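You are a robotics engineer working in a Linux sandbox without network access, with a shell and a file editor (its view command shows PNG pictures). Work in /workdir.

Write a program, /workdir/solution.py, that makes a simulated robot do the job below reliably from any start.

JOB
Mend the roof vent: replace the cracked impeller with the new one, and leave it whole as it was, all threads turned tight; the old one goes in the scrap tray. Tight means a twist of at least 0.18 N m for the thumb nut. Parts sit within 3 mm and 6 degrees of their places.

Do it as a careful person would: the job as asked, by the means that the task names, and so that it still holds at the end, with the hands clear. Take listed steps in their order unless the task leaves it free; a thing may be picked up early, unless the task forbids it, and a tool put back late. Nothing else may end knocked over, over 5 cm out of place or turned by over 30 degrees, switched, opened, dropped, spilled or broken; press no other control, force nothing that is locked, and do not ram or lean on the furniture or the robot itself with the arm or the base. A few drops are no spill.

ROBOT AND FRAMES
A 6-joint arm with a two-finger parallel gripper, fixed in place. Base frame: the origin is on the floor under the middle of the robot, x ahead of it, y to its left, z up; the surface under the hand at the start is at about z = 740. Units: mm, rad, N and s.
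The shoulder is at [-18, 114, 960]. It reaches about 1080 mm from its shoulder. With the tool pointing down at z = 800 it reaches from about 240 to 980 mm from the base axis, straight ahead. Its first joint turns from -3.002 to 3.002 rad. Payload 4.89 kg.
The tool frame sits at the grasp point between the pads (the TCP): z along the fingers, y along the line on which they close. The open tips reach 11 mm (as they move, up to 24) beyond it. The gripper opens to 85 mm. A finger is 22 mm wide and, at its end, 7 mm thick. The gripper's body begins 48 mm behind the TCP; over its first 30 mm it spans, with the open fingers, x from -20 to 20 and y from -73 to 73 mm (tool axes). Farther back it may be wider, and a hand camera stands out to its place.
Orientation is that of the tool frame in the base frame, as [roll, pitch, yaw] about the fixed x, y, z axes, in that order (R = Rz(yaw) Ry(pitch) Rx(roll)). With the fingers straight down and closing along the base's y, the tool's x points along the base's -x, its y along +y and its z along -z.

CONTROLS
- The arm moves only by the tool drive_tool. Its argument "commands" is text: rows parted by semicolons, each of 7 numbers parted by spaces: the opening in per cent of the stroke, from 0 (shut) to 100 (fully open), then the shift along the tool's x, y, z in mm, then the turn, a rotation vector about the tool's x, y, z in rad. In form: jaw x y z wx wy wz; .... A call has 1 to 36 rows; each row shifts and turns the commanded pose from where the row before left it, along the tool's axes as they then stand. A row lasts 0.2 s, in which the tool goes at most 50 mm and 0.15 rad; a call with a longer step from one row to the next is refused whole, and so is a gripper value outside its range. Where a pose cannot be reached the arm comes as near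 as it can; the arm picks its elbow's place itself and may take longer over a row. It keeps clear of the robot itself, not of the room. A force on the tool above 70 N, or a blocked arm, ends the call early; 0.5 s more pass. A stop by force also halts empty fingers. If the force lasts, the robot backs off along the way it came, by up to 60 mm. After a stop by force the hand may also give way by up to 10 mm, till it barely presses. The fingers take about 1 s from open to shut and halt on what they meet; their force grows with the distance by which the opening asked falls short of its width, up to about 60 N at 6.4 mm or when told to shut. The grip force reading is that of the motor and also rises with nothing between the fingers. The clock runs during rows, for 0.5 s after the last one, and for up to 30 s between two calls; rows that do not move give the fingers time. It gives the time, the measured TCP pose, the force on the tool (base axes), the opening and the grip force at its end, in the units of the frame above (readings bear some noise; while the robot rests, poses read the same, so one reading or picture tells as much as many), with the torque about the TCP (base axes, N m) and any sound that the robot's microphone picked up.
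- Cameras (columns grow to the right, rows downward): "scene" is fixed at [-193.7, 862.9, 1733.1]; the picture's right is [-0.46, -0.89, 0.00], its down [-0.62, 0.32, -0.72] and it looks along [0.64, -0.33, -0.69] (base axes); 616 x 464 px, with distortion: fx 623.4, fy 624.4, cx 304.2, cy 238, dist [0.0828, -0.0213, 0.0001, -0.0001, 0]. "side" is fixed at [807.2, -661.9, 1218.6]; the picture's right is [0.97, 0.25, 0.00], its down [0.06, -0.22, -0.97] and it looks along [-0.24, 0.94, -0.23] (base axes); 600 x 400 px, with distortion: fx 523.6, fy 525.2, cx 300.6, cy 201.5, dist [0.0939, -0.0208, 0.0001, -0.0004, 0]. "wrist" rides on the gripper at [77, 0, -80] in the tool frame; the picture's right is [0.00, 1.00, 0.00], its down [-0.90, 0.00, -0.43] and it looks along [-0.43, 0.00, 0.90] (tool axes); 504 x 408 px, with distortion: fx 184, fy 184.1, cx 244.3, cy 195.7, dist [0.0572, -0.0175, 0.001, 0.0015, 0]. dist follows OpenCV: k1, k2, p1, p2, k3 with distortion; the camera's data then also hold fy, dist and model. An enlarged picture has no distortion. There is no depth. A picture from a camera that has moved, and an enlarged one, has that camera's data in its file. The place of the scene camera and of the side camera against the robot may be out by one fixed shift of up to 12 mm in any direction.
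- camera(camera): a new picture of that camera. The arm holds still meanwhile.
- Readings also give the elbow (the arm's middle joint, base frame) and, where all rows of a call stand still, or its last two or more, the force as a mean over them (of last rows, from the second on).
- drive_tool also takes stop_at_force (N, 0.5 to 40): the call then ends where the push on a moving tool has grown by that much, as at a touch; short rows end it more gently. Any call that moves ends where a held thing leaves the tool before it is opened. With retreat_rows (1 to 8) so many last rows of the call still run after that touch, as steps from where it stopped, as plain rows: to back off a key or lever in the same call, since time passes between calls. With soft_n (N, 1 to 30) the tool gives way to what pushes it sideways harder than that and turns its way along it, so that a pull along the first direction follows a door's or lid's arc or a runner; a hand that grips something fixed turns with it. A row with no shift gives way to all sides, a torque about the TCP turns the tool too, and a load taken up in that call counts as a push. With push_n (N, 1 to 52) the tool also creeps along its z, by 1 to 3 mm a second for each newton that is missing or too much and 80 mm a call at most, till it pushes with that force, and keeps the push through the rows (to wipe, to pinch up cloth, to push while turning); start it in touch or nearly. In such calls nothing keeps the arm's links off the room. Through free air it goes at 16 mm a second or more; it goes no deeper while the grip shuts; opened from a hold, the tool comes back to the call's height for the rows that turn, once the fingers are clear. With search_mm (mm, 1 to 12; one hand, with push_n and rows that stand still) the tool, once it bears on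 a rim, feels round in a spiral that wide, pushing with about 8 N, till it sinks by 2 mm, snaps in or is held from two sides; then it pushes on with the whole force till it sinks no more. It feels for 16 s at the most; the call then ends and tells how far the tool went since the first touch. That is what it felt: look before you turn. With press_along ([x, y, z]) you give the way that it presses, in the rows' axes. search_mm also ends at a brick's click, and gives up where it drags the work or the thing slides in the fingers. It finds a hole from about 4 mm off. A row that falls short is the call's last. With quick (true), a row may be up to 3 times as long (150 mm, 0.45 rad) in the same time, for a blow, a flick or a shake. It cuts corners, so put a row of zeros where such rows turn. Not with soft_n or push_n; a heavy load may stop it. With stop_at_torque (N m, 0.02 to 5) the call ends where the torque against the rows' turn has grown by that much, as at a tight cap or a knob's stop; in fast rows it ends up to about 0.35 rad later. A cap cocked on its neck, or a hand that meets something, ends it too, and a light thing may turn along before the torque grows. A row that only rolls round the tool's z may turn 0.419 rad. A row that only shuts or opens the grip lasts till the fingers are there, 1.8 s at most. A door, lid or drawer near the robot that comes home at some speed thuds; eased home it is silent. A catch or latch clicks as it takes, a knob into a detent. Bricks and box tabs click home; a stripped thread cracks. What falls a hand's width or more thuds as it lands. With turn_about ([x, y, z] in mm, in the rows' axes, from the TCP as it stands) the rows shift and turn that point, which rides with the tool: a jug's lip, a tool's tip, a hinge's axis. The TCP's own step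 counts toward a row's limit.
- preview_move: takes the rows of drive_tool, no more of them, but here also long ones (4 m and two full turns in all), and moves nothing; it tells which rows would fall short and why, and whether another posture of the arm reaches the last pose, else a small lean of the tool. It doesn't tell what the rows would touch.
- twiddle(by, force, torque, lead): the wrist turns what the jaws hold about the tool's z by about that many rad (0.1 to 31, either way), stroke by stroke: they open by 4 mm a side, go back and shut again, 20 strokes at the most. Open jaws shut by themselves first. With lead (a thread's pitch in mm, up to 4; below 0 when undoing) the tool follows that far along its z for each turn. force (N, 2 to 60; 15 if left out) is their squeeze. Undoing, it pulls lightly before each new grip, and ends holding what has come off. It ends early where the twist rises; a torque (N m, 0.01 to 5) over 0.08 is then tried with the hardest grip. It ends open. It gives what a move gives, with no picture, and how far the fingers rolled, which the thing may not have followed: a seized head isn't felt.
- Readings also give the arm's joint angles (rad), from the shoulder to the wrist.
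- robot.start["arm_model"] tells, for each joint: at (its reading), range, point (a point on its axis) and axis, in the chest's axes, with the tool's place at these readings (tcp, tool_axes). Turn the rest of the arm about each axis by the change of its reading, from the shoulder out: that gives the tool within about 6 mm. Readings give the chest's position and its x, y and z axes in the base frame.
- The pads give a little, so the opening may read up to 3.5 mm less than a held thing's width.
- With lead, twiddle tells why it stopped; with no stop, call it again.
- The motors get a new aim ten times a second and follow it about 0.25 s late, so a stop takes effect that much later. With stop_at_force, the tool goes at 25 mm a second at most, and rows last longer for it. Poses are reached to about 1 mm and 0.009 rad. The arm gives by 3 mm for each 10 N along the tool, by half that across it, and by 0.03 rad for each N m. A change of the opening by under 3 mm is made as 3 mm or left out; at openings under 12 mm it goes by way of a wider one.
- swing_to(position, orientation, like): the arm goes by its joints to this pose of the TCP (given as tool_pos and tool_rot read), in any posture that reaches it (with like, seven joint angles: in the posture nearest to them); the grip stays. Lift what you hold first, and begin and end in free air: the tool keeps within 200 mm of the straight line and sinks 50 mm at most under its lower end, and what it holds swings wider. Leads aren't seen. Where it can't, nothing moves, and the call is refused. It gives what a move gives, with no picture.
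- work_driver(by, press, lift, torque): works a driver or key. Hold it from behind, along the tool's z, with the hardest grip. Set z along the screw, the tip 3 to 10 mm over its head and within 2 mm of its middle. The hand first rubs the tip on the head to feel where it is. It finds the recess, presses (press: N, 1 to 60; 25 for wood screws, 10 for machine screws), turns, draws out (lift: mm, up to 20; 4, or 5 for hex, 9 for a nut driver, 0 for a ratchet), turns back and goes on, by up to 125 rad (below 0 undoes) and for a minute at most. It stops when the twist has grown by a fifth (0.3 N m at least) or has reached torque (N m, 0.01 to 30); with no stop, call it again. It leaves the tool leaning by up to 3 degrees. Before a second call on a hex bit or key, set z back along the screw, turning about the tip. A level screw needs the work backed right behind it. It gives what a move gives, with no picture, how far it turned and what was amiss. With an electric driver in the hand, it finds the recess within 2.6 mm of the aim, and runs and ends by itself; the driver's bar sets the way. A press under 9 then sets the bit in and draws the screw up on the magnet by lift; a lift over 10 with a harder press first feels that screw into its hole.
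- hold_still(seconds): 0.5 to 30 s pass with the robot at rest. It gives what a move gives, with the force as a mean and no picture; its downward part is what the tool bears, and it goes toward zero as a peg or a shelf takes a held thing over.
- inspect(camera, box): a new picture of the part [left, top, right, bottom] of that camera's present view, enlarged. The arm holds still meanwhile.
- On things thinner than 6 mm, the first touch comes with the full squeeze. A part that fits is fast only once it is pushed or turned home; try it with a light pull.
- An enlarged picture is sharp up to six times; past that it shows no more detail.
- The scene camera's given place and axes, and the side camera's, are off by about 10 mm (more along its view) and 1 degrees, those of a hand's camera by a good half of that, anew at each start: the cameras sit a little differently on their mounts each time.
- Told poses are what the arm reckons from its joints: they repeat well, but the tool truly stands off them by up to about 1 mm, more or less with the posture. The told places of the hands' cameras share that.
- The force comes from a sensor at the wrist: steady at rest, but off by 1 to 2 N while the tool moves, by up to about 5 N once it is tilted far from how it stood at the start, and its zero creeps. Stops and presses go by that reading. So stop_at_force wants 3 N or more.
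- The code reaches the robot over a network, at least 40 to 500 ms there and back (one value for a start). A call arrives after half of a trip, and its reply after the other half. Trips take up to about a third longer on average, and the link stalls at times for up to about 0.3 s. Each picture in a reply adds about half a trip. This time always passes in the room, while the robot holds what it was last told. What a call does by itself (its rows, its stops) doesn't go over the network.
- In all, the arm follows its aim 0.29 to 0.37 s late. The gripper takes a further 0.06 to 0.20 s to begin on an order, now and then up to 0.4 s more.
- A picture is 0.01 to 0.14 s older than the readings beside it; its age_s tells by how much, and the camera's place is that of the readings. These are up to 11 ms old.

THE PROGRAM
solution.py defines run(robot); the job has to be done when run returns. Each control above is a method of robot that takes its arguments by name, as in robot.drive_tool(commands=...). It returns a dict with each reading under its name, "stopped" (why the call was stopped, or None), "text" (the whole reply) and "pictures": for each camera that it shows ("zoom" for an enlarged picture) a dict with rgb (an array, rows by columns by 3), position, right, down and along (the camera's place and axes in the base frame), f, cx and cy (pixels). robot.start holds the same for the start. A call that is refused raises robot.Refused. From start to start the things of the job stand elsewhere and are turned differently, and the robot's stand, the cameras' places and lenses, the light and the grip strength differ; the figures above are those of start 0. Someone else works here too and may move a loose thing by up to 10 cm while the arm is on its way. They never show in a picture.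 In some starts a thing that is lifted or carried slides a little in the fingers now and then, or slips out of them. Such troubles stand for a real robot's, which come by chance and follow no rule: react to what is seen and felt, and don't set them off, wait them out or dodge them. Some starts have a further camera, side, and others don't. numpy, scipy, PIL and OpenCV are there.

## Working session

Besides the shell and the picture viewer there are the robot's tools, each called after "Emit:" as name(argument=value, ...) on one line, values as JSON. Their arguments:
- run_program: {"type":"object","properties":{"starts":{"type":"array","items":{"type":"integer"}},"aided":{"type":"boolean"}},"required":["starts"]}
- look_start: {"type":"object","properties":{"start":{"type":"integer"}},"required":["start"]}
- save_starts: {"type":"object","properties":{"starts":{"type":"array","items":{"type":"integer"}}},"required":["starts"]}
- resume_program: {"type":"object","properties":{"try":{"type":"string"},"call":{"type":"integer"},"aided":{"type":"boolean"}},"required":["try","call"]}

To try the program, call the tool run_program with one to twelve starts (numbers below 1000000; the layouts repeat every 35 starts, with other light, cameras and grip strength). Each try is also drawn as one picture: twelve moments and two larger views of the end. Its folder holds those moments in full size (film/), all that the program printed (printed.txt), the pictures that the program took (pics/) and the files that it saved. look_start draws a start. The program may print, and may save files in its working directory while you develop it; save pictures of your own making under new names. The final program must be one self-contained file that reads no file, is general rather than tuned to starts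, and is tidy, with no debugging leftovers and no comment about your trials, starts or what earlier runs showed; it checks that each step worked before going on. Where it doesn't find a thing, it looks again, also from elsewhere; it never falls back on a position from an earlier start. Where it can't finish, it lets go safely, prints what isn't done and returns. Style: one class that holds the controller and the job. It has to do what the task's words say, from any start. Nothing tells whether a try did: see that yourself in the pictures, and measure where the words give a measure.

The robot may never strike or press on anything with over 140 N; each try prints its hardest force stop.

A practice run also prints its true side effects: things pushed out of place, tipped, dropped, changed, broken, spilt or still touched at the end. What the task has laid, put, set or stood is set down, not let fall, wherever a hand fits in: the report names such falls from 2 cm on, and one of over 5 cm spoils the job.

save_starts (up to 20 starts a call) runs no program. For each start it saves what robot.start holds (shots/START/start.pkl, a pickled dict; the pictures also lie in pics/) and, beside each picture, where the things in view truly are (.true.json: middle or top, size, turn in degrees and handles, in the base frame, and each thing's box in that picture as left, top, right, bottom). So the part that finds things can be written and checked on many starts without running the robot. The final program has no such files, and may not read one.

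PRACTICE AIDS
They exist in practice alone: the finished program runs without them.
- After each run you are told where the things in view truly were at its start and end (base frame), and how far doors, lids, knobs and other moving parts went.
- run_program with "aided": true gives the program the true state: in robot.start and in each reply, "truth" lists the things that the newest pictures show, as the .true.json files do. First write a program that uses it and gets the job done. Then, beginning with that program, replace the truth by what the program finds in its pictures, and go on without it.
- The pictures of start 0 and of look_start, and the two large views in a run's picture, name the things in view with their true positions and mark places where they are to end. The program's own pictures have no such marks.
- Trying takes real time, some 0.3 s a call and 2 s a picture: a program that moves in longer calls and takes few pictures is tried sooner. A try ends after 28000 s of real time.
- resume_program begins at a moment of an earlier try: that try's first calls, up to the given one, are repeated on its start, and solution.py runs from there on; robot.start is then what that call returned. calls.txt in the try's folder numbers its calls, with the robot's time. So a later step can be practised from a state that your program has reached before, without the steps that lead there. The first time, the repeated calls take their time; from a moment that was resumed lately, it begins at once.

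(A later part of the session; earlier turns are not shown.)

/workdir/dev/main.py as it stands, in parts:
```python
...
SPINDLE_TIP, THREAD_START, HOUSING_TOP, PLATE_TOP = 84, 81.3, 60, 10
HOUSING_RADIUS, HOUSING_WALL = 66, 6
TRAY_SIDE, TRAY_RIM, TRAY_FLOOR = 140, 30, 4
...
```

```bash
cd /workdir; sed -n 800,1160p dev/main.py
```

```text
        """Where a part that falls from this pose is likeliest to end."""
        top = SEAT[part] if self.off_axis(pose) < HOUSING_RADIUS else part.height
        return pose_of((*pose[:2, 3], self.bench + top), yaw_of(pose) * UP)

    def underside(self):
        """The height of the held part's foot."""
        return apply(self.tool @ self.grip, -self.held.height * UP)[2]

    def clearance(self, part, tool):
        """The least distance from the hand to the known things, other than this part."""
        points = apply(tool, HAND)

        def distance(centre):
            return norm(points[:, :2] - centre[:2], axis=1)

        # Each thing is given by how far the points lie beside it and by the height of its top.
        things = [(abs(distance(self.vent) - HOUSING_RADIUS + HOUSING_WALL / 2) - HOUSING_WALL / 2,
                   self.bench + HOUSING_TOP), (distance(self.vent) - 4, self.bench + SPINDLE_TIP)]
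        for other, pose in self.where.items():
            if other != part:
                beside, top = distance(pose[:3, 3]), pose[2, 3]
                things += [(beside - other.waist / 2, top), (beside - other.radius, top - 21)]
        things += [(distance(snag) - 8, snag[2]) for snag in self.snags]
        if self.tray is not None:
            square = abs(apply(inv(self.tray), points)[:, :2]).max(1)
            things.append((abs(square - TRAY_SIDE / 2 + 2) - 3, self.bench + TRAY_RIM))
        return min(np.maximum(beside, points[:, 2] - top).min() for beside, top in things)

    def stance(self, part, pose):
        """The tool pose that grips the part at this pose, in reach and clear of its neighbours."""
        tilt = tilt_and_yaw(pose)[0]
        upright = pose_of(pose[:3, 3], tilt if norm(tilt) > 0.07 else (0, 0, 0))
        rise = max(self.bench + SEAT[NUT] + HEADROOM + part.height - pose[2, 3], 45)

        def awkwardness(choice):
            return np.abs(choice) @ (2, 20, 0.4)

        best, best_merit = None, -np.inf
        for choice in sorted(product(np.linspace(-2.4, 2.4, 33), np.arange(0, 0.6, 0.05), (0, -5, 5)),
                             key=awkwardness):
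            if ROOM - awkwardness(choice) <= best_merit:
                break
            roll, lean, aside = choice
            bite = part.bite - 11 * np.sin(lean)
            tool = (upright @ pose_of(-bite / 2 * UP, (self.facing(pose[:3, 3]) + roll) * UP)
                    @ pose_of((aside, 0, 0), (0, -lean, 0))
                    @ pose_of((tip_reach(part.waist) - bite / 2) * UP) @ TOOL_DOWN)
            short = max(self.stretch(raised(tool, height)) for height in (0, rise)) - MAX_STRETCH
            room = ROOM if self.off_axis(pose) < 5 else min(self.clearance(part, tool), ROOM)
            merit = room + 2 * min(room - 3, 0) - 10 * max(short, 0) - awkwardness(choice)
            if merit > best_merit:
                best, best_merit = tool, merit
        return best

    def hover(self, part, pose):
        """The tool pose over a part from which it is measured and then taken."""
        return raised(self.stance(part, pose), 45)

    def close_on(self, part):
        self.jaws(0)
        if abs(self.width - part.waist) > 3.5:
            self.jaws(part.waist + 16)
            raise RuntimeError(f"the fingers missed the {part.name}")
        self.held, self.grip = part, inv(self.tool) @ self.where[part]

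    def release(self, gap=14):
        part, self.held = self.held, None
        self.where[part] = self.tool @ self.grip
        self.jaws(part.waist + gap)

    def grasp(self, part):
        """Comes down on a part that has just been found and grips it."""
        pose = self.where[part]
        goal = self.stance(part, pose)
        self.move(pose_of(45 * pose[:3, 2]) @ goal)
        if self.feel(goal[:3, 3] - self.aim[:3, 3], 3) and norm(self.tool[:3, 3] - goal[:3, 3]) > 3:
            self.snags += [apply(self.tool, np.array([0, side * (self.width / 2 + 4), 22]))
                           for side in (-1, 1)]
            raise RuntimeError(f"the fingers met something on their way to the {part.name}")
        self.close_on(part)
        self.check_grip()

    def resists(self):
        """Whether the held part withstands a light pull. If not, it ends a little raised."""
        self.rest()
        slack, height = self.thrust, self.aim[2, 3]
        for _ in range(4):
            self.nudge(1.6)
            if self.thrust < slack - 4.5:
                self.nudge(height - self.aim[2, 3])
                return True
        return False

    def take(self, part):
        """Grips a part that has just been found and frees it from the vent."""
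        fitted = self.off_axis(self.where[part]) < 5
        self.grasp(part)
        self.fastened.discard(part)
        if fitted and part == NUT:
            self.unscrew()
        elif fitted:
            self.pull_off()

    def rise(self):
        self.move(self.within_reach(raised(self.aim, max(self.travel_height() - self.aim[2, 3], 0))))

    def pull_off(self):
        """Pulls harder step by step until the held part comes up."""
        self.rest()
        slack, start = self.thrust, self.aim[2, 3]
        while self.thrust > slack - PUSH_LIMIT and self.aim[2, 3] < start + 42:
            self.nudge(7)
            if self.tool[2, 3] > start + 5 and self.thrust > slack - 8:
                return
        self.nudge(start - self.aim[2, 3])
        raise RuntimeError(f"the {self.held.name} does not come off")

    def check_grip(self):
        """Measures how the held part sits in the fingers. Returns whether it could."""
        fit = self.sight(self.held, self.tool @ self.grip, 14)
        if fit:
            grip = inv(self.tool) @ fit.pose
            turn = yaw_of(inv(grip) @ self.grip) if self.held in (COWL, NUT) else 0
            self.grip = grip @ pose_of(turn=turn * UP)
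        return bool(fit)

    def holding_at(self, foot, yaw):
        """The tool pose that holds the part upright, with its foot at this position."""
        return pose_of(foot + self.held.height * UP, yaw * UP) @ inv(self.grip)

    def easy_yaw(self, position):
        """The held part's yaw when it is over this position with the wrist rolled as it is."""
        return yaw_of(self.pointing_down(position, self.roll_of(self.aim)) @ self.grip)

    def carry_over(self, spot):
        self.travel(self.holding_at(spot + 45 * UP, self.easy_yaw(spot)))

    def set_down(self, spot):
        """Lowers the held part from over the spot. Lets go unless something is in the way."""
        touched = self.feel(-30 * UP, 5) or self.feel(-27 * UP)
        if not touched or self.check_grip() and self.underside() > spot[2] + 6:
            self.rise()
            return False
        self.release()
        return True

    def park(self):
        """Stands the held part on a bare spot of the bench."""
        for _ in range(3):
            spot = self.clear_spot(self.held)
            self.block_spot(spot, self.held.radius)
            self.carry_over(spot)
            if self.set_down(spot):
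                return
        raise RuntimeError(f"the {self.held.name} could not be stood on the bench")

    def scrap(self):
        """Stands the held impeller in the middle of the tray."""
        for attempt in range(4):
            if attempt or self.tray is None:
                self.rise()
                self.find_tray()
            spot = self.tray[:3, 3] + TRAY_FLOOR * UP
            self.carry_over(spot)
            seen = self.spot_tray(self.look())
            if (seen or attempt) and norm(self.tray[:2, 3] - spot[:2]) < 12 and self.set_down(spot):
                return
        raise RuntimeError("the cracked impeller could not be stood in the tray")

    def lower_onto_vent(self, yaw, entry, rest):
        """Carries the part to the vent and down its axis until its foot bears at the rest height.

        entry is the height at which a part that is not centred would come to bear instead.
        """
        for attempt in range(3):
            self.travel(self.holding_at(self.vent + (entry + 8) * UP, yaw))
            touched = self.feel((rest - entry - 18) * UP)
            if not self.check_grip():
                break
            enough = self.bench + min((entry + rest) / 2, rest + 3)
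            if touched and self.underside() > enough and attempt:
                down = (self.tool[:3, :3].T @ -UP).tolist()
                self.follow([self.aim] * 5, push_n=8, search_mm=5, press_along=down)
                self.aim = self.tool.copy()
                touched = self.feel((self.bench + rest - 4 - self.underside()) * UP)
            if touched and self.underside() < enough:
                return
            self.move(raised(self.aim, self.bench + entry + 8 - self.underside()))
        raise RuntimeError(f"the {self.held.name} did not go onto the vent")

    # ---- The nut ----

    def regrip_nut(self, roll):
        """Lets go of the nut on its thread, rolls the wrist and takes it again on its axis."""
        self.release(10)
        top = max(self.where[NUT][2, 3], self.bench + SEAT[NUT])
        self.where[NUT] = pose_of((*self.vent[:2], top))
        goal = self.pointing_down(self.where[NUT][:3, 3] + (tip_reach(NUT.waist) - NUT.bite) * UP, roll)
        self.move(goal @ pose_of(turn=(roll - self.roll_of(self.aim)) * UP))
        self.spin(roll - self.roll_of(self.aim), 0.4)
        self.close_on(NUT)

    def unscrew(self):
        for _ in range(20):
            self.spin(SWING - self.roll_of(self.aim), 0.4, PITCH)
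            if not self.resists():
                self.spin(-self.roll_of(self.aim), 0.4)
                return
            self.regrip_nut(-SWING)
        raise RuntimeError("the thumb nut does not come off its thread")

    def bear_down(self, force):
        """Presses lightly on the held part. Returns how far the aim went down for it."""
        self.rest()
        slack, height = self.thrust, self.aim[2, 3]
        while self.thrust < slack + force and height - self.aim[2, 3] < 5:
            self.nudge(-0.7)
        return self.tool[2, 3] - self.aim[2, 3]

    def start_thread(self):
        """Sets the nut on the spindle and turns it under a light push until it holds."""
        self.lower_onto_vent(self.easy_yaw(self.vent), SPINDLE_TIP, THREAD_START)
        for _ in range(3):
            preload = self.bear_down(3)
            if self.spin(-SWING - self.roll_of(self.aim), 0.14, PITCH, pose_of(self.vent),
                         stop_at_torque=0.15):
                break
            self.nudge(preload)
            if self.resists():
                return
            self.spin(SWING - self.roll_of(self.aim), 0.14, 0, pose_of(self.vent))
            self.feel(-10 * UP)
        raise RuntimeError("the thumb nut did not take its thread")

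    def screw_on(self):
        """Runs the nut down stroke by stroke, slowly near its seat, and turns it tight."""
        self.start_thread()
        for _ in range(16):
            self.regrip_nut(SWING)
            gap = self.where[NUT][2, 3] - self.bench - SEAT[NUT]
            step, torque = (0.4, 0.15) if gap > 2.5 else (0.1, 0.09)
            if self.spin(0.8 - 2 * SWING, step, PITCH, stop_at_torque=torque) and self.tighten():
                self.release()
                self.fastened.add(NUT)
                return
        raise RuntimeError("the thumb nut does not get tight")

    def tighten(self):
        """Turns on in small steps until the twist is reached, unless the nut still runs free."""
        free_turn = 0
        while self.roll_of(self.aim) > -SWING - 0.1 and free_turn < 0.6:
            loose = self.twist - self.idle_twist < 0.1
            self.spin(-0.05 if loose else -0.025, 0.1)
            free_turn += 0.05 * loose
            if self.twist - self.idle_twist >= TIGHT:
                return True
        return False

    # ---- The job ----

    def fit_impeller(self):
        """Slides the new impeller down the spindle, its blades where the old one's were."""
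        yaw = self.easy_yaw(self.vent)
        yaw += wrap(self.blade_yaw - yaw, BLADE_GAP)
        self.lower_onto_vent(yaw, SPINDLE_TIP, SEAT[NEW] - NEW.height)
        self.release()

    def snap_on(self):
        """Sets the cowl on the housing, turned as it was, pushes it home and tries it."""
        self.lower_onto_vent(0, HOUSING_TOP + 2, SEAT[COWL] - COWL.height + 2.3)
        self.rest()
        slack, height = self.thrust, self.aim[2, 3]
        while self.thrust < slack + PUSH_LIMIT and height - self.aim[2, 3] < 42:
            self.nudge(-3.5)
            if "snap" in self.reply["text"]:
                break
        self.nudge(self.tool[2, 3] - self.aim[2, 3])
        if not self.resists():
            raise RuntimeError("the cowl did not snap on")
        self.release()
        self.fastened.add(COWL)

    def parked(self, part, pose):
        return (self.off_axis(pose) > part.radius + 100 and tilt_of(pose) < 0.12
                and abs(pose[2, 3] - self.bench - part.height) < 3)

    def scrapped(self, part, pose):
        self.find_tray()
        x, y, top = apply(inv(self.tray), pose[:3, 3])
        return (max(abs(x), abs(y)) < TRAY_SIDE / 2 - part.radius + 4
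                and top < TRAY_FLOOR + part.height + 4)

    def secured(self, part, pose):
        return part in self.fastened and self.seated(part, pose)

    def let_go(self):
        """Frees the hand without dropping anything, and lifts it clear."""
        if self.held and self.off_axis(self.tool @ self.grip) < 5 and self.resists():
            self.release()
        self.rise()
        if self.held:
            self.park()
            self.rise()

    def bring(self, part, deliver, arrived):
        """Takes and delivers the part until a look at it shows that it has arrived."""
        for attempt in range(ATTEMPTS + 1):
            try:
                self.let_go()
                if attempt == 0:
                    self.snags = []
                    self.survey()
                pose = self.find(part)
                self.idle_twist = self.twist
                if part == OLD and self.blade_yaw is None:
                    self.blade_yaw = yaw_of(pose)
                if arrived(part, pose):
                    return
                if attempt:
                    print(f"Taking the {part.name} again")
                if attempt < ATTEMPTS:
                    self.take(part)
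                    deliver()
            except self.troubles as trouble:
                print(f"Setback: {trouble}")
        raise RuntimeError(f"the {part.name} did not get to its place")

    def withdraw(self):
        """Ends with the hand empty and clear of the work."""
        for _ in range(ATTEMPTS):
            try:
                self.let_go()
                if self.vent is not None:
                    self.stand_back()
                return
            except self.troubles as trouble:
                print(f"Setback: {trouble}")

    def mend(self):
        steps = [("take the cowl off", COWL, self.park, self.parked),
                 ("take the thumb nut off", NUT, self.park, self.parked),
                 ("scrap the cracked impeller", OLD, self.scrap, self.scrapped),
                 ("fit the new impeller", NEW, self.fit_impeller, self.seated),
                 ("screw the thumb nut tight", NUT, self.screw_on, self.secured),
                 ("snap the cowl on", COWL, self.snap_on, self.secured)]
        try:
            self.find_vent()
            while steps:
                self.bring(*steps[0][1:])
                steps.pop(0)
            print("The vent is mended.")
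        except self.troubles as trouble:
            print(f"Gave up: {trouble}. Not done: {', '.join(step[0] for step in steps)}.")
        self.withdraw()


def run(robot):
    VentRepair(robot).mend()
```

```bash
cd /workdir; cat dev/debug.py; cat dev/build.sh; cat dev/ed.py; cat dev/t8.py; cat dev/t9.py; cat dev/vm.py
```

```text
# ======== DEV WRAPPER ========
import time as _time, traceback as _tb, pickle as _pk
np.set_printoptions(precision=2, suppress=True, linewidth=200)
_LOG = open('log.txt', 'w', buffering=1)
def _log(*a): print(*a, file=_LOG)
EXP = None; DROP = None; MAXDROP = 5; SALT = 1
#OPTS
class _Spy:
    def __init__(s, r): s.r = r; s.start = r.start; s.Refused = r.Refused; s.n = 0; s.truth = {}; s.t = 0; s.job = None; s.drops = 0; s.rng = np.random.default_rng([SALT] + [abs(int(10 * x)) for x in r.start['tool_pos']] + [int(r.start['pictures']['scene']['f'] * 10)] if 'pictures' in r.start and 'scene' in r.start['pictures'] else 1)
    def __getattr__(s, name):
        def call(**k):
            s.n += 1
            rep = None
            job = s.job
            if DROP and name == 'drive_tool' and job and job.held and s.drops < MAXDROP and _tb.extract_stack()[-3].name == 'move' and job.underside() > job.bench - 5:
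                rows = k['commands'].split('; ')
                hit = np.nonzero(s.rng.random(len(rows)) < DROP[job.held.name])[0]
                if len(hit):
                    s.drops += 1; i = hit[0]
                    rows = rows[:i] + ['%.1f ' % ((job.held.waist + 12) / .85) + r.split(' ', 1)[1] for r in rows[i:i + 4]]
                    s.r.drive_tool(commands='; '.join(rows)); s.n += 1
                    s.r.drive_tool(commands='0 0 0 0 0 0 0;0 0 0 0 0 0 0' if 0 else '%.1f 0 0 0 0 0 0' % ((job.held.waist + 12) / .85)); s.n += 1
                    rep = dict(s.r.camera(camera='scene')); rep.update(s.r.hold_still(seconds=1.0)); s.n += 1
                    rep.update(width=0.0, stopped='injected: the held thing left the tool')
                    tr = [t for t in s.r.camera(camera='wrist').get('truth', []) if t['name'] == _TRUE.get(job.held.name, job.held.name)]; s.n += 1
                    print('DROP', job.held.name, 'tool rel', np.round(np.array(rep['tool_pos']) - job.vent), '->', [(np.round(t['centre'] - job.vent).tolist(), t['tilt']) for t in tr])
            if rep is None: rep = getattr(s.r, name)(**k)
            for t in rep.get('truth', []) or []: s.truth[t['name']] = t
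            if 'tool_pos' in rep and name not in ('camera', 'inspect'):
                s.t = rep['t']
                who = [f.name for f in _tb.extract_stack()[:-1] if f.name not in ('<module>','run','mend','follow','_wrapped')][-3:]
                extra = [l[:75] for l in rep['text'].split('\n') if l.split(':')[0] not in ('t','tool_pos','tool_rot','wrist_force','torque','width','grip_force','joint angles','elbow','chest position','chest axes',"joints allow a turn about the tool's z of",'mean force')]
                _log(f"{s.n} t{rep['t']}", '/'.join(who), rep['tool_pos'], rep['tool_rot'], 'F', rep['wrist_force'], 'Tz', rep['torque'][2], 'w', rep['width'], *extra)
            return rep
        return call
_TRUE = {'cowl': 'vent cowl'}
_CNT = [0]
def _desc(p): return f"{p[:3,3]} tilt {np.degrees(tilt_of(p)):.1f} yaw {np.degrees(yaw_of(p)):.1f}"
class _Dev(VentRepair):
    def match(s, view, part, guess, *a, **k):
        t0 = _time.process_time(); fit = super().match(view, part, guess, *a, **k); _CNT[0] += 1
        tr = s.robot.truth.get(_TRUE.get(part.name, part.name))
        _log(f"  MATCH#{_CNT[0]} {s.robot.n} {part.name} {view.camera} held={bool(s.held)} guess {guess[:3,3]} ->", f"q {fit.quality:.2f} n {len(fit.points)} {_desc(fit.pose)}" if fit else None, f"cpu {_time.process_time()-t0:.1f}", tr and f"TRUE {tr['centre'][:2]} {tr['foot_top_z'][1]} tilt {tr['tilt']} yaw {tr['yaw']}")
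        st = {k: getattr(s, k) for k in ('tool', 'width', 'bench', 'vent', 'mount', 'held', 'grip')}; st['held'] = s.held and s.held.name
        v = {k: x for k, x in vars(view).items() if k not in ('tensor', 'rgb', 'field')}; v['png'] = cv2.imencode('.png', view.rgb)[1].tobytes()
        _pk.dump(dict(state=st, view=v, part=part.name, guess=guess, pose=fit and fit.pose, q=fit and fit.quality, truth=tr), open(f'm{_CNT[0]:03d}.pkl', 'wb'))
        return fit
    def adjust(s, fits, top=None):
        k = super().adjust(fits, top); _log('  ADJUST', k, s.mount[:3, 3], np.degrees(Rotation.from_matrix(s.mount[:3, :3]).as_rotvec())); return k
    def check_grip(s):
        g = s.grip; r = super().check_grip()
        _log('  GRIP', s.held.name, r, 'pos', s.grip[:3, 3], 'change', s.grip[:3, 3] - g[:3, 3], 'rot', np.degrees(Rotation.from_matrix(s.grip[:3, :3] @ g[:3, :3].T).as_rotvec())); return r
    def spot_tray(s, view):
        r = super().spot_tray(view); _log('  TRAY', r, s.tray is not None and _desc(s.tray), s.robot.truth.get('scrap', {}).get('top')); return r
    def bring(s, part, deliver, *a):
        _log('==== BRING', part.name, deliver.__name__, 'call', s.robot.n); return super().bring(part, deliver, *a)
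_print = print
def run(robot):
    global print
    spy = _Spy(robot)
    def print(*a, **k):
        if k: return _print(*a, **k)
        _print(f'[{spy.n} t{spy.t}]', *a); _print('PRINT', *a, file=_LOG)
    spy.job = _Dev(spy)
    if EXP: return globals()[EXP](spy.job, spy)
    spy.job.mend()
def _truth(j, spy, name):
    for cam in ('wrist', 'scene'):
        tr = [t for t in spy.camera(camera=cam).get('truth', []) if t['name'] == _TRUE.get(name, name)]
        if tr: return tr[0]
def _drop(j, spy, rmax=125):
    part = j.held
    a = spy.rng.uniform(-1, 1); d = j.vent_frame()[:3, :3] @ np.array([-np.cos(a), np.sin(a), 0])
    h = j.travel_height() - j.tool[2, 3] + j.underside() - j.bench
    far, near = (j.holding_at(j.vent + r * d + h * UP, j.easy_yaw(j.vent)) for r in (170, 0))
    inbound = spy.rng.random() < 0.5
    j.travel(far if inbound else near)
    path = j.leg(j.aim, near) + [near] * 3 if inbound else [near] + j.leg(j.aim, far) + [far] * 2
    k = spy.rng.integers(0, 5) if inbound else spy.rng.integers(0, 3)
    poses = [j.aim] + path; rows = []
    for i, (b, c) in enumerate(zip(poses, poses[1:])):
        st = inv(b) @ c; rows.append(' '.join('%.4f' % v for v in [0 if i < k else (part.waist + 14) / .85, *st[:3, 3], *Rotation.from_matrix(st[:3, :3]).as_rotvec()]))
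    j.read(spy.drive_tool(commands='; '.join(rows))); j.aim = j.tool.copy(); j.opening = (part.waist + 14) / .85
    j.held = None; j.where[part] = j.landing(part, path[min(k + 1, len(path) - 1)] @ j.grip); j.fallen.add(part)
    spy.hold_still(seconds=2.0)
    j.travel(j.pointing_down(apply(j.vent_frame(), np.array([-60, 0, 200]))))
    t = _truth(j, spy, part.name)
    rel = t and np.array(t['centre']) - j.vent
    print('DROP', part.name, 'in' if inbound else 'out', k, '->', t and f"r {norm(rel[:2]):.0f} z {rel[2]:.0f} tilt {t['tilt']}")
    return t
def stats(j, spy):
    j.find_vent(); j.bring(COWL, j.park, j.parked); j.survey(); j.find(NUT); j.take(NUT)
    for n in range(8):
        t = _drop(j, spy)
        if not t or t['centre'][2] < 700: return
        c = np.array(t['centre'], float)
        if not j.in_bounds(c): return
        guess = pose_of(c + 6.5 * UP)
        for roll, back, up in ((0, 60, 200), (0, 0, 125), (2, 0, 125), (-2, 0, 125)):
            j.travel(j.pointing_down((*c[:2], j.bench + up), roll) @ pose_of((back, 0, 0))); j.sight(NUT, guess, 30 if back else 16)
        if 20 < t['tilt'] < 160 or (4 < j.off_axis(guess) < 66): return
        j.where[NUT] = guess; j.jaws(44)
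        try: j.travel(j.hover(NUT, guess)); j.sight(NUT, guess, 16); j.check_grip = lambda: True; j.take(NUT); j.rise()
        except RuntimeError as e: print(e); return

cd /workdir; python3 - "$1" <<'EOP'
import sys,ast
s=open('dev/main.py').read()+open('dev/debug.py').read().replace('#OPTS',sys.argv[1]); ast.parse(s); open('solution.py','w').write(s)
EOP
class Ed:
    def __init__(s,f='/workdir/dev/main.py'): s.f=f; s.s=open(f).read()
    def rep(s,a,b):
        assert s.s.count(a)==1,(s.s.count(a),a); s.s=s.s.replace(a,b)
    def block(s,a,b,new):
        i=s.s.index(a); k=s.s.index(b,i+1); s.s=s.s[:i]+new+s.s[k:]
    def save(s): open(s.f,'w').write(s.s)
from off import *
ANG=np.arange(0,2*np.pi,np.pi/16)
DIRS=arc(1,0,ANG)[0][:,:2]
def extents(view):
    mask=cv2.morphologyEx(has_hue(cv2.blur(view.rgb,(3,3)),BRASS,0.5).astype(np.uint8),cv2.MORPH_OPEN,np.ones((5,5)))
    n,labels,stats,_=cv2.connectedComponentsWithStats(cv2.dilate(mask,np.ones((9,9))))
    if n<2: return None,mask
    m=(labels==stats[1:,cv2.CC_STAT_AREA].argmax()+1)&(mask>0)
    return (np.argwhere(m)[:,::-1]@DIRS.T).max(0),m
def fit(views,guess):
    seen=[(v,extents(v)[0]) for v in views]; seen=[(v,e) for v,e in seen if e is not None]
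    rims=np.vstack([arc(14,z,ANG)[0] for z in (-6.5,6.5)])
    def misfit(x):
        pts=apply(pose_of(x[:3],(*x[3:],0)),rims)
        err=np.concatenate([((project(v,pts)@DIRS.T).max(0)-e)*norm(guess-v.pose[:3,3])/v.f[0] for v,e in seen])
        return np.where(err>0,np.log1p(abs(err)*2)/2,err)
    sols=[least_squares(misfit,(*guess,*t),loss='soft_l1',f_scale=0.5,x_scale=(1,1,1,.1,.1)) for t in [(0.1,0.1)]+[1.3*d for d in DIRS[::4]]]
    b=min(sols,key=lambda s:s.cost)
    return pose_of(b.x[:3],(*b.x[3:],0)),np.median(abs(b.fun)),np.mean(abs(b.fun)<0.7)
if __name__=='__main__':
  ims=[]
  for s in range(100,112):
    fs=sorted(glob.glob(f'/workdir/runs/024_start{s}/m*.pkl')); ds=[loadm(f) for f in fs]
    i=0
    while i<len(ds)-3:
        g=ds[i:i+4]
        if all(x[2]==NUT and not x[0].held and np.allclose(x[3]['guess'],g[0][3]['guess']) and x[3]['truth'] for x in g):
            tr=g[0][3]['truth']; c=np.array(tr['centre']); t0=time.time()
            p,med,good=fit([x[1] for x in g],c+(10,-10,-15))
            print(s,fs[i][-7:-4],'err',p[:3,3]-c,'tilt %.0f true %d'%(np.degrees(tilt_of(p)),tr['tilt']),'med %.2f good %.2f'%(med,good),'cpu %.1f'%(time.time()-t0),'q',[x[3]['q'] and round(x[3]['q'],2) for x in g])
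            if tr['tilt']>20:
              for x in g:
                v=x[1]; im=v.rgb[:,:,::-1].copy(); m=extents(v)[1]; cs,_=cv2.findContours(m.astype(np.uint8),0,1); cv2.drawContours(im,cs,-1,(255,0,255),2)
                for z in (-6.5,6.5): cv2.polylines(im,[project(v,apply(p,arc(14,z,ANG)[0])).astype(np.int32)],True,(0,255,0),2)
                ims.append(cv2.resize(im,None,fx=.45,fy=.45,interpolation=cv2.INTER_AREA))
            i+=4
        else: i+=1
  cv2.imwrite('/tmp/a.png',mont(ims,8))
from off import *
up=[];fl=[]
for f in sorted(glob.glob('/workdir/runs/022_start15/m*.pkl')+glob.glob('/workdir/runs/021_start20/m*.pkl')+glob.glob('/workdir/runs/023_start2*/m*.pkl')+glob.glob('/workdir/runs/023_start37/m*.pkl')+glob.glob('/workdir/runs/024_*/m*.pkl')):
    d=pickle.load(open(f,'rb')); tr=d['truth']
    if d['part']!='thumb nut' or not tr or norm(d['guess'][:2,3]-tr['centre'][:2])>20: continue
    j,v,part,d=loadm(f); a,b=(j.match(v,m,d['guess']) for m in (NUT,UPTURNED_NUT)); qa,qb=(x.quality if x else 0 for x in (a,b))
    dist=norm(v.pose[:3,3]-d['guess'][:3,3])
    if tr['tilt']>170: print('FLIP',f[14:],'d %.0f  %.2f %.2f'%(dist,qa,qb),b and b.pose[2,3]-tr['foot_top_z'][1])
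    elif tr['tilt']>20:
        if qa or qb: print('EDGE',f[14:],tr['tilt'],'%.2f %.2f'%(qa,qb))
    else:
        up.append((dist,qa,qb))
        if qa-qb<0.08: print('UP',f[14:],'d %.0f  %.2f %.2f'%(dist,qa,qb))
up=np.array(up); print(len(up),np.percentile(up,[1,10,50,90,99],axis=0))
from off import *
# usage: vm.py run cols n1 n2 ...  (re-matches with the current code)
ims=[]
for a in sys.argv[2:]:
    if '_' in a: run=a; continue
    j,v,part,d=loadm(f'/workdir/runs/{run}/m{int(a):03d}.pkl')
    fit=j.match(v,part,d['guess']); tr=d['truth']
    print(run,a,part.name,fit and (round(fit.quality,2),desc(fit.pose)),tr and (tr['centre'][:2],tr['foot_top_z'][1],tr['tilt']))
    pl=None if fit else j.placings(v,part,d['guess'])
    ims.append(draw(j,v,part,fit.pose if fit else (pl[0] if pl else None),f'{run} {a} {fit and round(fit.quality,2)}'))
cv2.imwrite('/tmp/a.png',mont(ims,int(sys.argv[1])))
```

```bash
cd /workdir; cp dev/main.py dev/main_v2.py; sed -i 's/HOUSING_RADIUS, HOUSING_WALL = 66, 6/HOUSING_RADIUS, HOUSING_WALL = 66, 14/' dev/main.py; cp dev/main.py solution.py; cat dev/off.py
```

```text
import sys,pickle,json,glob,time; sys.path.insert(0,'/workdir/dev')
import main as M; from main import *; from mont import mont
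np.set_printoptions(precision=2, suppress=True, linewidth=200)
class Fake:
    Refused=KeyError
    def __init__(s,n): s.start=pickle.load(open(f'/workdir/shots/{n}/start.pkl','rb'))
def pic(f):
    d=json.load(open(f[:-4]+'.json')); d['rgb']=cv2.imread(f)[:,:,::-1]; return d
PARTS={p.name:p for p in (COWL,NUT,OLD,NEW)}
def loadm(f):
    d=pickle.load(open(f,'rb')); j=VentRepair(Fake(0)); vars(j).update(d['state']); j.held=PARTS.get(j.held)
    v=SimpleNamespace(**d['view']); v.rgb=cv2.imdecode(np.frombuffer(v.png,np.uint8),1); return j,j.with_edges(v),PARTS[d['part']],d
def draw(j,v,part,pose,txt=''):
    im=v.rgb[:,:,::-1].copy()
    if pose is not None:
        _,px,n=j.outline(v,part,pose); ok=np.isfinite(j.snap(v,px,n,1.5))
        for p,o in zip(px,ok): cv2.circle(im,tuple(np.round(p*16).astype(int)),14,(0,255,0) if o else (255,0,255),-1,cv2.LINE_AA,4)
    cv2.putText(im,txt,(4,14),0,0.45,(0,255,255),1); return im
def desc(p): return f"{p[:3,3]} tilt {np.degrees(tilt_of(p)):.1f} yaw {np.degrees(yaw_of(p)):.1f}"
```

Emit:
run_program(starts=[112,113,114,115,116,117,118,119,120,121,122,123])

```text
start 112: the program ran to its end; ended at 649 s after 310 calls; force stops 0; side effects: none; picture: runs/025_start112/film.png
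truly, at the start (base frame, mm): new impeller middle [509.0, 692.0, 759.0], turned 0.0 degrees; vent cowl middle [704.0, 612.0, 831.0], turned -45.0 degrees; cracked impeller middle [705.0, 611.0, 795.0], turned -45.0 degrees; scrap top [831.0, 470.0, 744.0], turned -45.0 degrees
truly, at the end (base frame, mm): new impeller middle [705.0, 611.0, 795.0], turned -45.0 degrees; vent cowl middle [704.0, 612.0, 831.0], turned -45.0 degrees; cracked impeller middle [833.0, 467.0, 763.0], turned -56.0 degrees; scrap top [831.0, 470.0, 744.0], turned -45.0 degrees; scrap tray middle [831.0, 470.0, 755.0], turned -45.0 degrees
The vent is mended.

start 113: the program ran to its end; ended at 549 s after 297 calls; force stops 0; side effects: none; picture: runs/025_start113/film.png
truly, at the start (base frame, mm): new impeller middle [529.0, 698.0, 759.0], turned 96.0 degrees; vent cowl middle [704.0, 612.0, 831.0], turned -45.0 degrees; cracked impeller middle [705.0, 611.0, 795.0], turned -45.0 degrees; scrap top [831.0, 470.0, 744.0], turned -45.0 degrees
truly, at the end (base frame, mm): new impeller middle [703.0, 613.0, 795.0], turned 99.0 degrees; vent cowl middle [704.0, 612.0, 831.0], turned -45.0 degrees; cracked impeller middle [832.0, 467.0, 763.0], turned -57.0 degrees; scrap top [831.0, 470.0, 744.0], turned -45.0 degrees; scrap tray middle [831.0, 470.0, 755.0], turned -45.0 degrees; leaflet middle [824.0, 806.0, 873.0], turned -39.0 degrees; lock collar middle [898.0, 318.0, 748.0], turned -45.0 degrees
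Setback: the thumb nut slipped out of the fingers
The vent is mended.

start 114: the program ran to its end; ended at 621 s after 317 calls; force stops 0; side effects: none; picture: runs/025_start114/film.png
truly, at the start (base frame, mm): new impeller middle [538.0, 691.0, 759.0], turned 29.0 degrees; vent cowl middle [703.0, 612.0, 831.0], turned -45.0 degrees; cracked impeller middle [704.0, 611.0, 795.0], turned -45.0 degrees; scrap top [831.0, 471.0, 744.0], turned -45.0 degrees
truly, at the end (base frame, mm): new impeller middle [705.0, 613.0, 795.0], turned 27.0 degrees; vent cowl middle [703.0, 612.0, 831.0], turned -45.0 degrees; cracked impeller middle [833.0, 467.0, 763.0], turned -57.0 degrees; scrap top [831.0, 471.0, 744.0], turned -45.0 degrees; scrap tray middle [831.0, 471.0, 755.0], turned -45.0 degrees; lock collar middle [898.0, 319.0, 748.0], turned -45.0 degrees
Setback: the thumb nut slipped out of the fingers
Taking the thumb nut again
The vent is mended.

start 115: the program ran to its end; ended at 550 s after 284 calls; force stops 0; side effects: none; picture: runs/025_start115/film.png
truly, at the start (base frame, mm): new impeller middle [362.0, 550.0, 759.0], turned 41.0 degrees; vent cowl middle [597.0, 647.0, 831.0], turned -45.0 degrees; cracked impeller middle [598.0, 646.0, 795.0], turned -45.0 degrees; scrap top [725.0, 506.0, 744.0], turned -45.0 degrees
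truly, at the end (base frame, mm): new impeller middle [599.0, 648.0, 795.0], turned 27.0 degrees; vent cowl middle [597.0, 647.0, 831.0], turned -45.0 degrees; cracked impeller middle [726.0, 501.0, 763.0], turned -58.0 degrees; scrap top [725.0, 506.0, 744.0], turned -45.0 degrees; scrap tray middle [725.0, 506.0, 755.0], turned -45.0 degrees; lock collar middle [792.0, 354.0, 748.0], turned -45.0 degrees; leaflet middle [739.0, 866.0, 873.0], turned -40.0 degrees
The vent is mended.

start 116: the program ran to its end; ended at 622 s after 304 calls; force stops 0; side effects: none; picture: runs/025_start116/film.png
truly, at the start (base frame, mm): new impeller middle [452.0, 632.0, 759.0], turned -104.0 degrees; vent cowl middle [598.0, 506.0, 831.0], turned -45.0 degrees; cracked impeller middle [598.0, 505.0, 795.0], turned -45.0 degrees; scrap top [725.0, 364.0, 744.0], turned -45.0 degrees
truly, at the end (base frame, mm): new impeller middle [597.0, 505.0, 795.0], turned -117.0 degrees; vent cowl middle [598.0, 506.0, 831.0], turned -45.0 degrees; cracked impeller middle [727.0, 361.0, 763.0], turned -59.0 degrees; scrap top [725.0, 364.0, 744.0], turned -45.0 degrees; scrap tray middle [725.0, 364.0, 755.0], turned -45.0 degrees
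Setback: the fingers missed the thumb nut
Taking the thumb nut again
The vent is mended.

start 117: the program ran to its end; ended at 522 s after 288 calls; force stops 0; side effects: none; picture: runs/025_start117/film.png
truly, at the start (base frame, mm): new impeller middle [500.0, 657.0, 759.0], turned 37.0 degrees; vent cowl middle [668.0, 576.0, 831.0], turned -45.0 degrees; cracked impeller middle [669.0, 575.0, 795.0], turned -45.0 degrees; scrap top [795.0, 435.0, 744.0], turned -45.0 degrees
truly, at the end (base frame, mm): new impeller middle [670.0, 577.0, 795.0], turned 26.0 degrees; vent cowl middle [668.0, 576.0, 831.0], turned -45.0 degrees; cracked impeller middle [794.0, 436.0, 763.0], turned -57.0 degrees; scrap top [795.0, 435.0, 744.0], turned -45.0 degrees; scrap tray middle [795.0, 435.0, 755.0], turned -45.0 degrees; leaflet middle [792.0, 760.0, 873.0], turned -43.0 degrees
Setback: the thumb nut slipped out of the fingers
The vent is mended.

start 118: the program ran to its end; ended at 577 s after 299 calls; force stops 0; side effects: none; picture: runs/025_start118/film.png
truly, at the start (base frame, mm): new impeller middle [406.0, 784.0, 759.0], turned 25.0 degrees; vent cowl middle [527.0, 647.0, 831.0], turned -45.0 degrees; cracked impeller middle [528.0, 646.0, 795.0], turned -45.0 degrees; scrap top [654.0, 506.0, 744.0], turned -45.0 degrees
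truly, at the end (base frame, mm): new impeller middle [528.0, 647.0, 795.0], turned 27.0 degrees; vent cowl middle [527.0, 647.0, 831.0], turned -45.0 degrees; cracked impeller middle [656.0, 502.0, 763.0], turned -59.0 degrees; scrap top [654.0, 506.0, 744.0], turned -45.0 degrees; scrap tray middle [654.0, 506.0, 755.0], turned -45.0 degrees; lock collar middle [721.0, 354.0, 748.0], turned -45.0 degrees; lock collar middle [768.0, 400.0, 748.0], turned -45.0 degrees
The vent is mended.

start 119: the program ran to its end; ended at 575 s after 310 calls; force stops 0; side effects: none; picture: runs/025_start119/film.png
truly, at the start (base frame, mm): new impeller middle [543.0, 783.0, 759.0], turned -122.0 degrees; vent cowl middle [633.0, 612.0, 831.0], turned -45.0 degrees; cracked impeller middle [634.0, 611.0, 795.0], turned -45.0 degrees; scrap top [760.0, 470.0, 744.0], turned -45.0 degrees
truly, at the end (base frame, mm): new impeller middle [632.0, 611.0, 795.0], turned -116.0 degrees; vent cowl middle [633.0, 612.0, 831.0], turned -45.0 degrees; cracked impeller middle [762.0, 467.0, 763.0], turned -58.0 degrees; scrap top [760.0, 470.0, 744.0], turned -45.0 degrees; scrap tray middle [760.0, 470.0, 755.0], turned -45.0 degrees; lock collar middle [827.0, 318.0, 748.0], turned -45.0 degrees
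Setback: the new impeller slipped out of the fingers
Taking the new impeller again
The vent is mended.

start 120: the program ran to its end; ended at 543 s after 288 calls; force stops 0; side effects: none; picture: runs/025_start120/film.png
truly, at the start (base frame, mm): new impeller middle [462.0, 672.0, 759.0], turned 97.0 degrees; vent cowl middle [668.0, 647.0, 831.0], turned -45.0 degrees; cracked impeller middle [669.0, 646.0, 795.0], turned -45.0 degrees; scrap top [795.0, 506.0, 744.0], turned -45.0 degrees
truly, at the end (base frame, mm): new impeller middle [668.0, 649.0, 795.0], turned 99.0 degrees; vent cowl middle [668.0, 647.0, 831.0], turned -41.0 degrees; cracked impeller middle [797.0, 502.0, 763.0], turned -58.0 degrees; scrap top [795.0, 506.0, 744.0], turned -45.0 degrees; scrap tray middle [795.0, 506.0, 755.0], turned -45.0 degrees; lock collar middle [863.0, 354.0, 748.0], turned -45.0 degrees
The vent is mended.

start 121: the program ran to its end; ended at 534 s after 292 calls; force stops 0; side effects: none; picture: runs/025_start121/film.png
truly, at the start (base frame, mm): new impeller middle [386.0, 663.0, 759.0], turned 98.0 degrees; vent cowl middle [598.0, 647.0, 831.0], turned -45.0 degrees; cracked impeller middle [598.0, 646.0, 795.0], turned -45.0 degrees; scrap top [725.0, 506.0, 744.0], turned -45.0 degrees
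truly, at the end (base frame, mm): new impeller middle [598.0, 648.0, 795.0], turned 99.0 degrees; vent cowl middle [598.0, 647.0, 831.0], turned -45.0 degrees; cracked impeller middle [727.0, 503.0, 763.0], turned -58.0 degrees; scrap top [725.0, 506.0, 744.0], turned -45.0 degrees; scrap tray middle [725.0, 506.0, 755.0], turned -45.0 degrees; lock collar middle [792.0, 354.0, 748.0], turned -45.0 degrees
The vent is mended.

start 122: the program ran to its end; ended at 545 s after 288 calls; force stops 0; side effects: none; picture: runs/025_start122/film.png
truly, at the start (base frame, mm): new impeller middle [286.0, 524.0, 759.0], turned 40.0 degrees; vent cowl middle [527.0, 577.0, 831.0], turned -45.0 degrees; cracked impeller middle [528.0, 576.0, 795.0], turned -45.0 degrees; scrap top [654.0, 435.0, 744.0], turned -45.0 degrees
truly, at the end (base frame, mm): new impeller middle [528.0, 577.0, 795.0], turned 27.0 degrees; vent cowl middle [527.0, 577.0, 831.0], turned -44.0 degrees; cracked impeller middle [656.0, 432.0, 763.0], turned -60.0 degrees; scrap top [654.0, 435.0, 744.0], turned -45.0 degrees; scrap tray middle [654.0, 435.0, 755.0], turned -45.0 degrees; lock collar middle [721.0, 283.0, 748.0], turned -45.0 degrees; leaflet middle [694.0, 759.0, 873.0], turned -52.0 degrees
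The vent is mended.

start 123: the program ran to its end; ended at 562 s after 308 calls; force stops 0; side effects: none; picture: runs/025_start123/film.png
truly, at the start (base frame, mm): new impeller middle [503.0, 812.0, 759.0], turned 122.0 degrees; vent cowl middle [598.0, 647.0, 831.0], turned -45.0 degrees; cracked impeller middle [598.0, 646.0, 795.0], turned -45.0 degrees; scrap top [725.0, 506.0, 744.0], turned -45.0 degrees
truly, at the end (base frame, mm): new impeller middle [597.0, 648.0, 795.0], turned 99.0 degrees; vent cowl middle [598.0, 647.0, 831.0], turned -42.0 degrees; cracked impeller middle [726.0, 502.0, 763.0], turned -58.0 degrees; scrap top [725.0, 506.0, 744.0], turned -45.0 degrees; scrap tray middle [725.0, 506.0, 755.0], turned -45.0 degrees; lock collar middle [792.0, 354.0, 748.0], turned -45.0 degrees
Setback: the thumb nut slipped out of the fingers
Taking the thumb nut again
The vent is mended.
```

View /workdir/runs/025_start123/film.png

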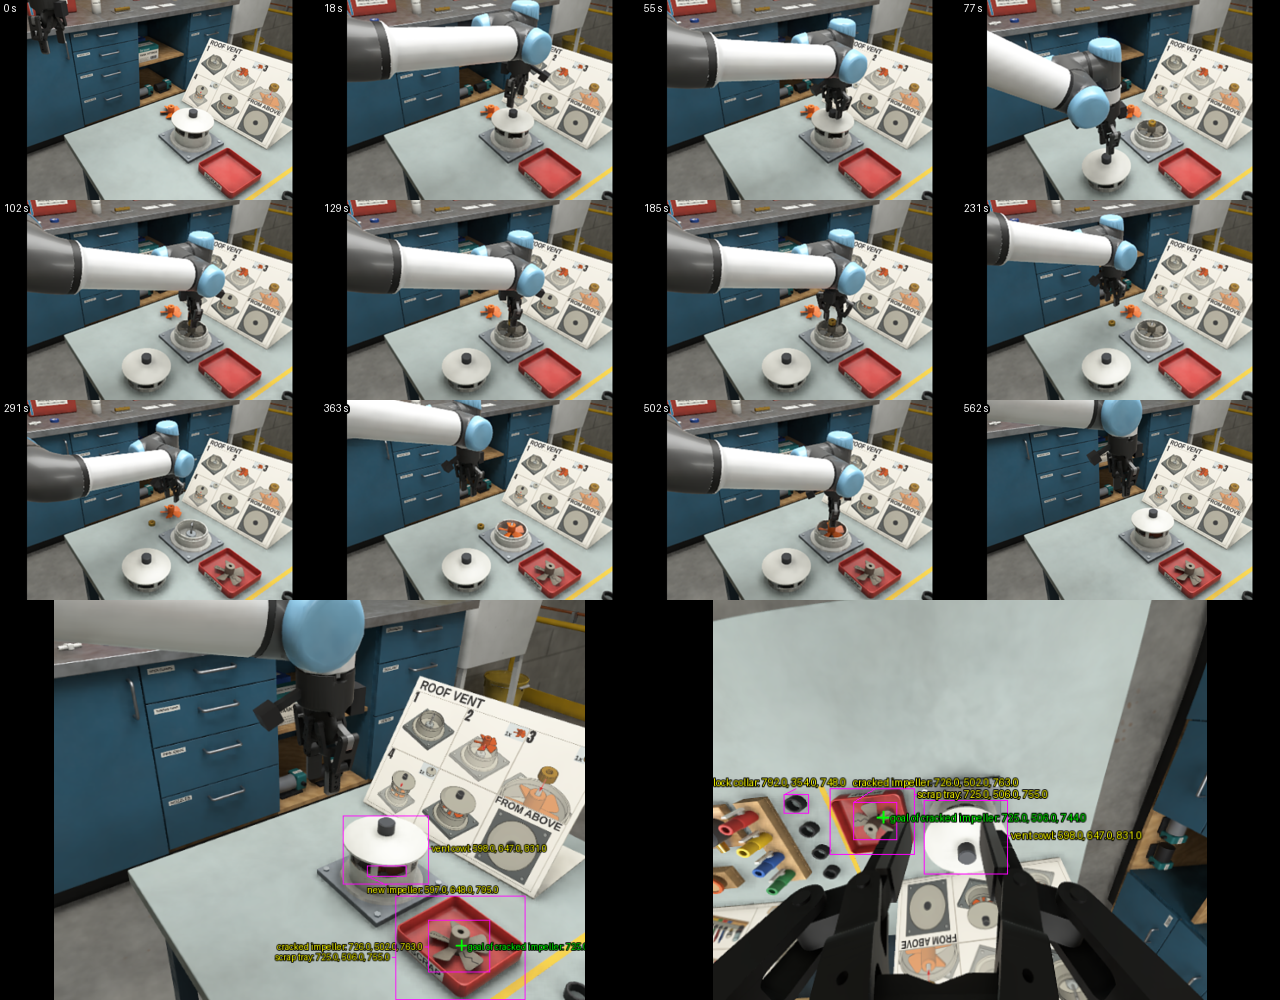

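```bash
cd /workdir/runs; ls 025_start123; head -c 1500 025_start123/calls.txt; echo; for s in 113 114 117 119 123; do echo == $s; grep -n -i "left" 025_start$s/calls.txt | cut -c1-300 | head; done
```

```text
calls.txt
film
film.png
pics
printed.txt
solution.py
1 0.1 s camera
2 0.5 s inspect
3 2.0 s drive_tool
4 5.8 s drive_tool
5 5.9 s inspect
6 7.8 s drive_tool
7 8.0 s inspect
8 10.1 s drive_tool
9 10.2 s inspect
10 12.3 s drive_tool
11 12.4 s inspect
12 18.5 s drive_tool
13 18.6 s inspect
14 24.1 s drive_tool
15 24.3 s inspect
16 29.8 s drive_tool
17 29.9 s inspect
18 32.2 s drive_tool
19 37.3 s drive_tool
20 40.8 s drive_tool
21 42.2 s drive_tool
22 43.6 s drive_tool
23 45.8 s drive_tool
24 45.9 s camera
25 47.6 s drive_tool
26 49.8 s drive_tool
27 49.9 s inspect
28 51.5 s drive_tool
29 55.3 s drive_tool
30 56.9 s drive_tool
31 57.0 s inspect
32 58.6 s drive_tool
33 60.6 s drive_tool
34 62.5 s drive_tool
35 66.3 s drive_tool
36 68.5 s drive_tool
37 71.9 s drive_tool
38 72.1 s inspect
39 73.7 s drive_tool
40 75.0 s drive_tool
41 76.0 s drive_tool
42 77.4 s drive_tool
43 77.5 s inspect
44 79.1 s drive_tool
45 81.3 s drive_tool
46 81.5 s camera
47 82.6 s drive_tool
48 84.9 s drive_tool
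49 85.1 s inspect
50 86.7 s drive_tool
51 90.5 s drive_tool
52 92.0 s drive_tool
53 92.2 s inspect
54 94.6 s drive_tool
55 95.9 s drive_tool
56 97.3 s drive_tool
57 98.7 s drive_tool
58 100.2 s drive_tool
59 101.8 s drive_tool
60 103.2 s drive_tool
61 106.8 s drive_tool
62 108.3 s drive_tool
63 111.9 s drive_tool
64 113.2 s drive_tool
65 114.6 s drive_tool
66 116.0 s drive_tool
67 117.3 s drive_tool
68 118.7 s drive_tool
69 122.3 s drive_tool
70 123.8 s drive_tool
71 127.4 s drive_tool
72 128.8 s drive_tool
73 130.1 s drive_tool
74 131.5 s drive_tool
== 113
== 114
== 117
== 119
== 123
```

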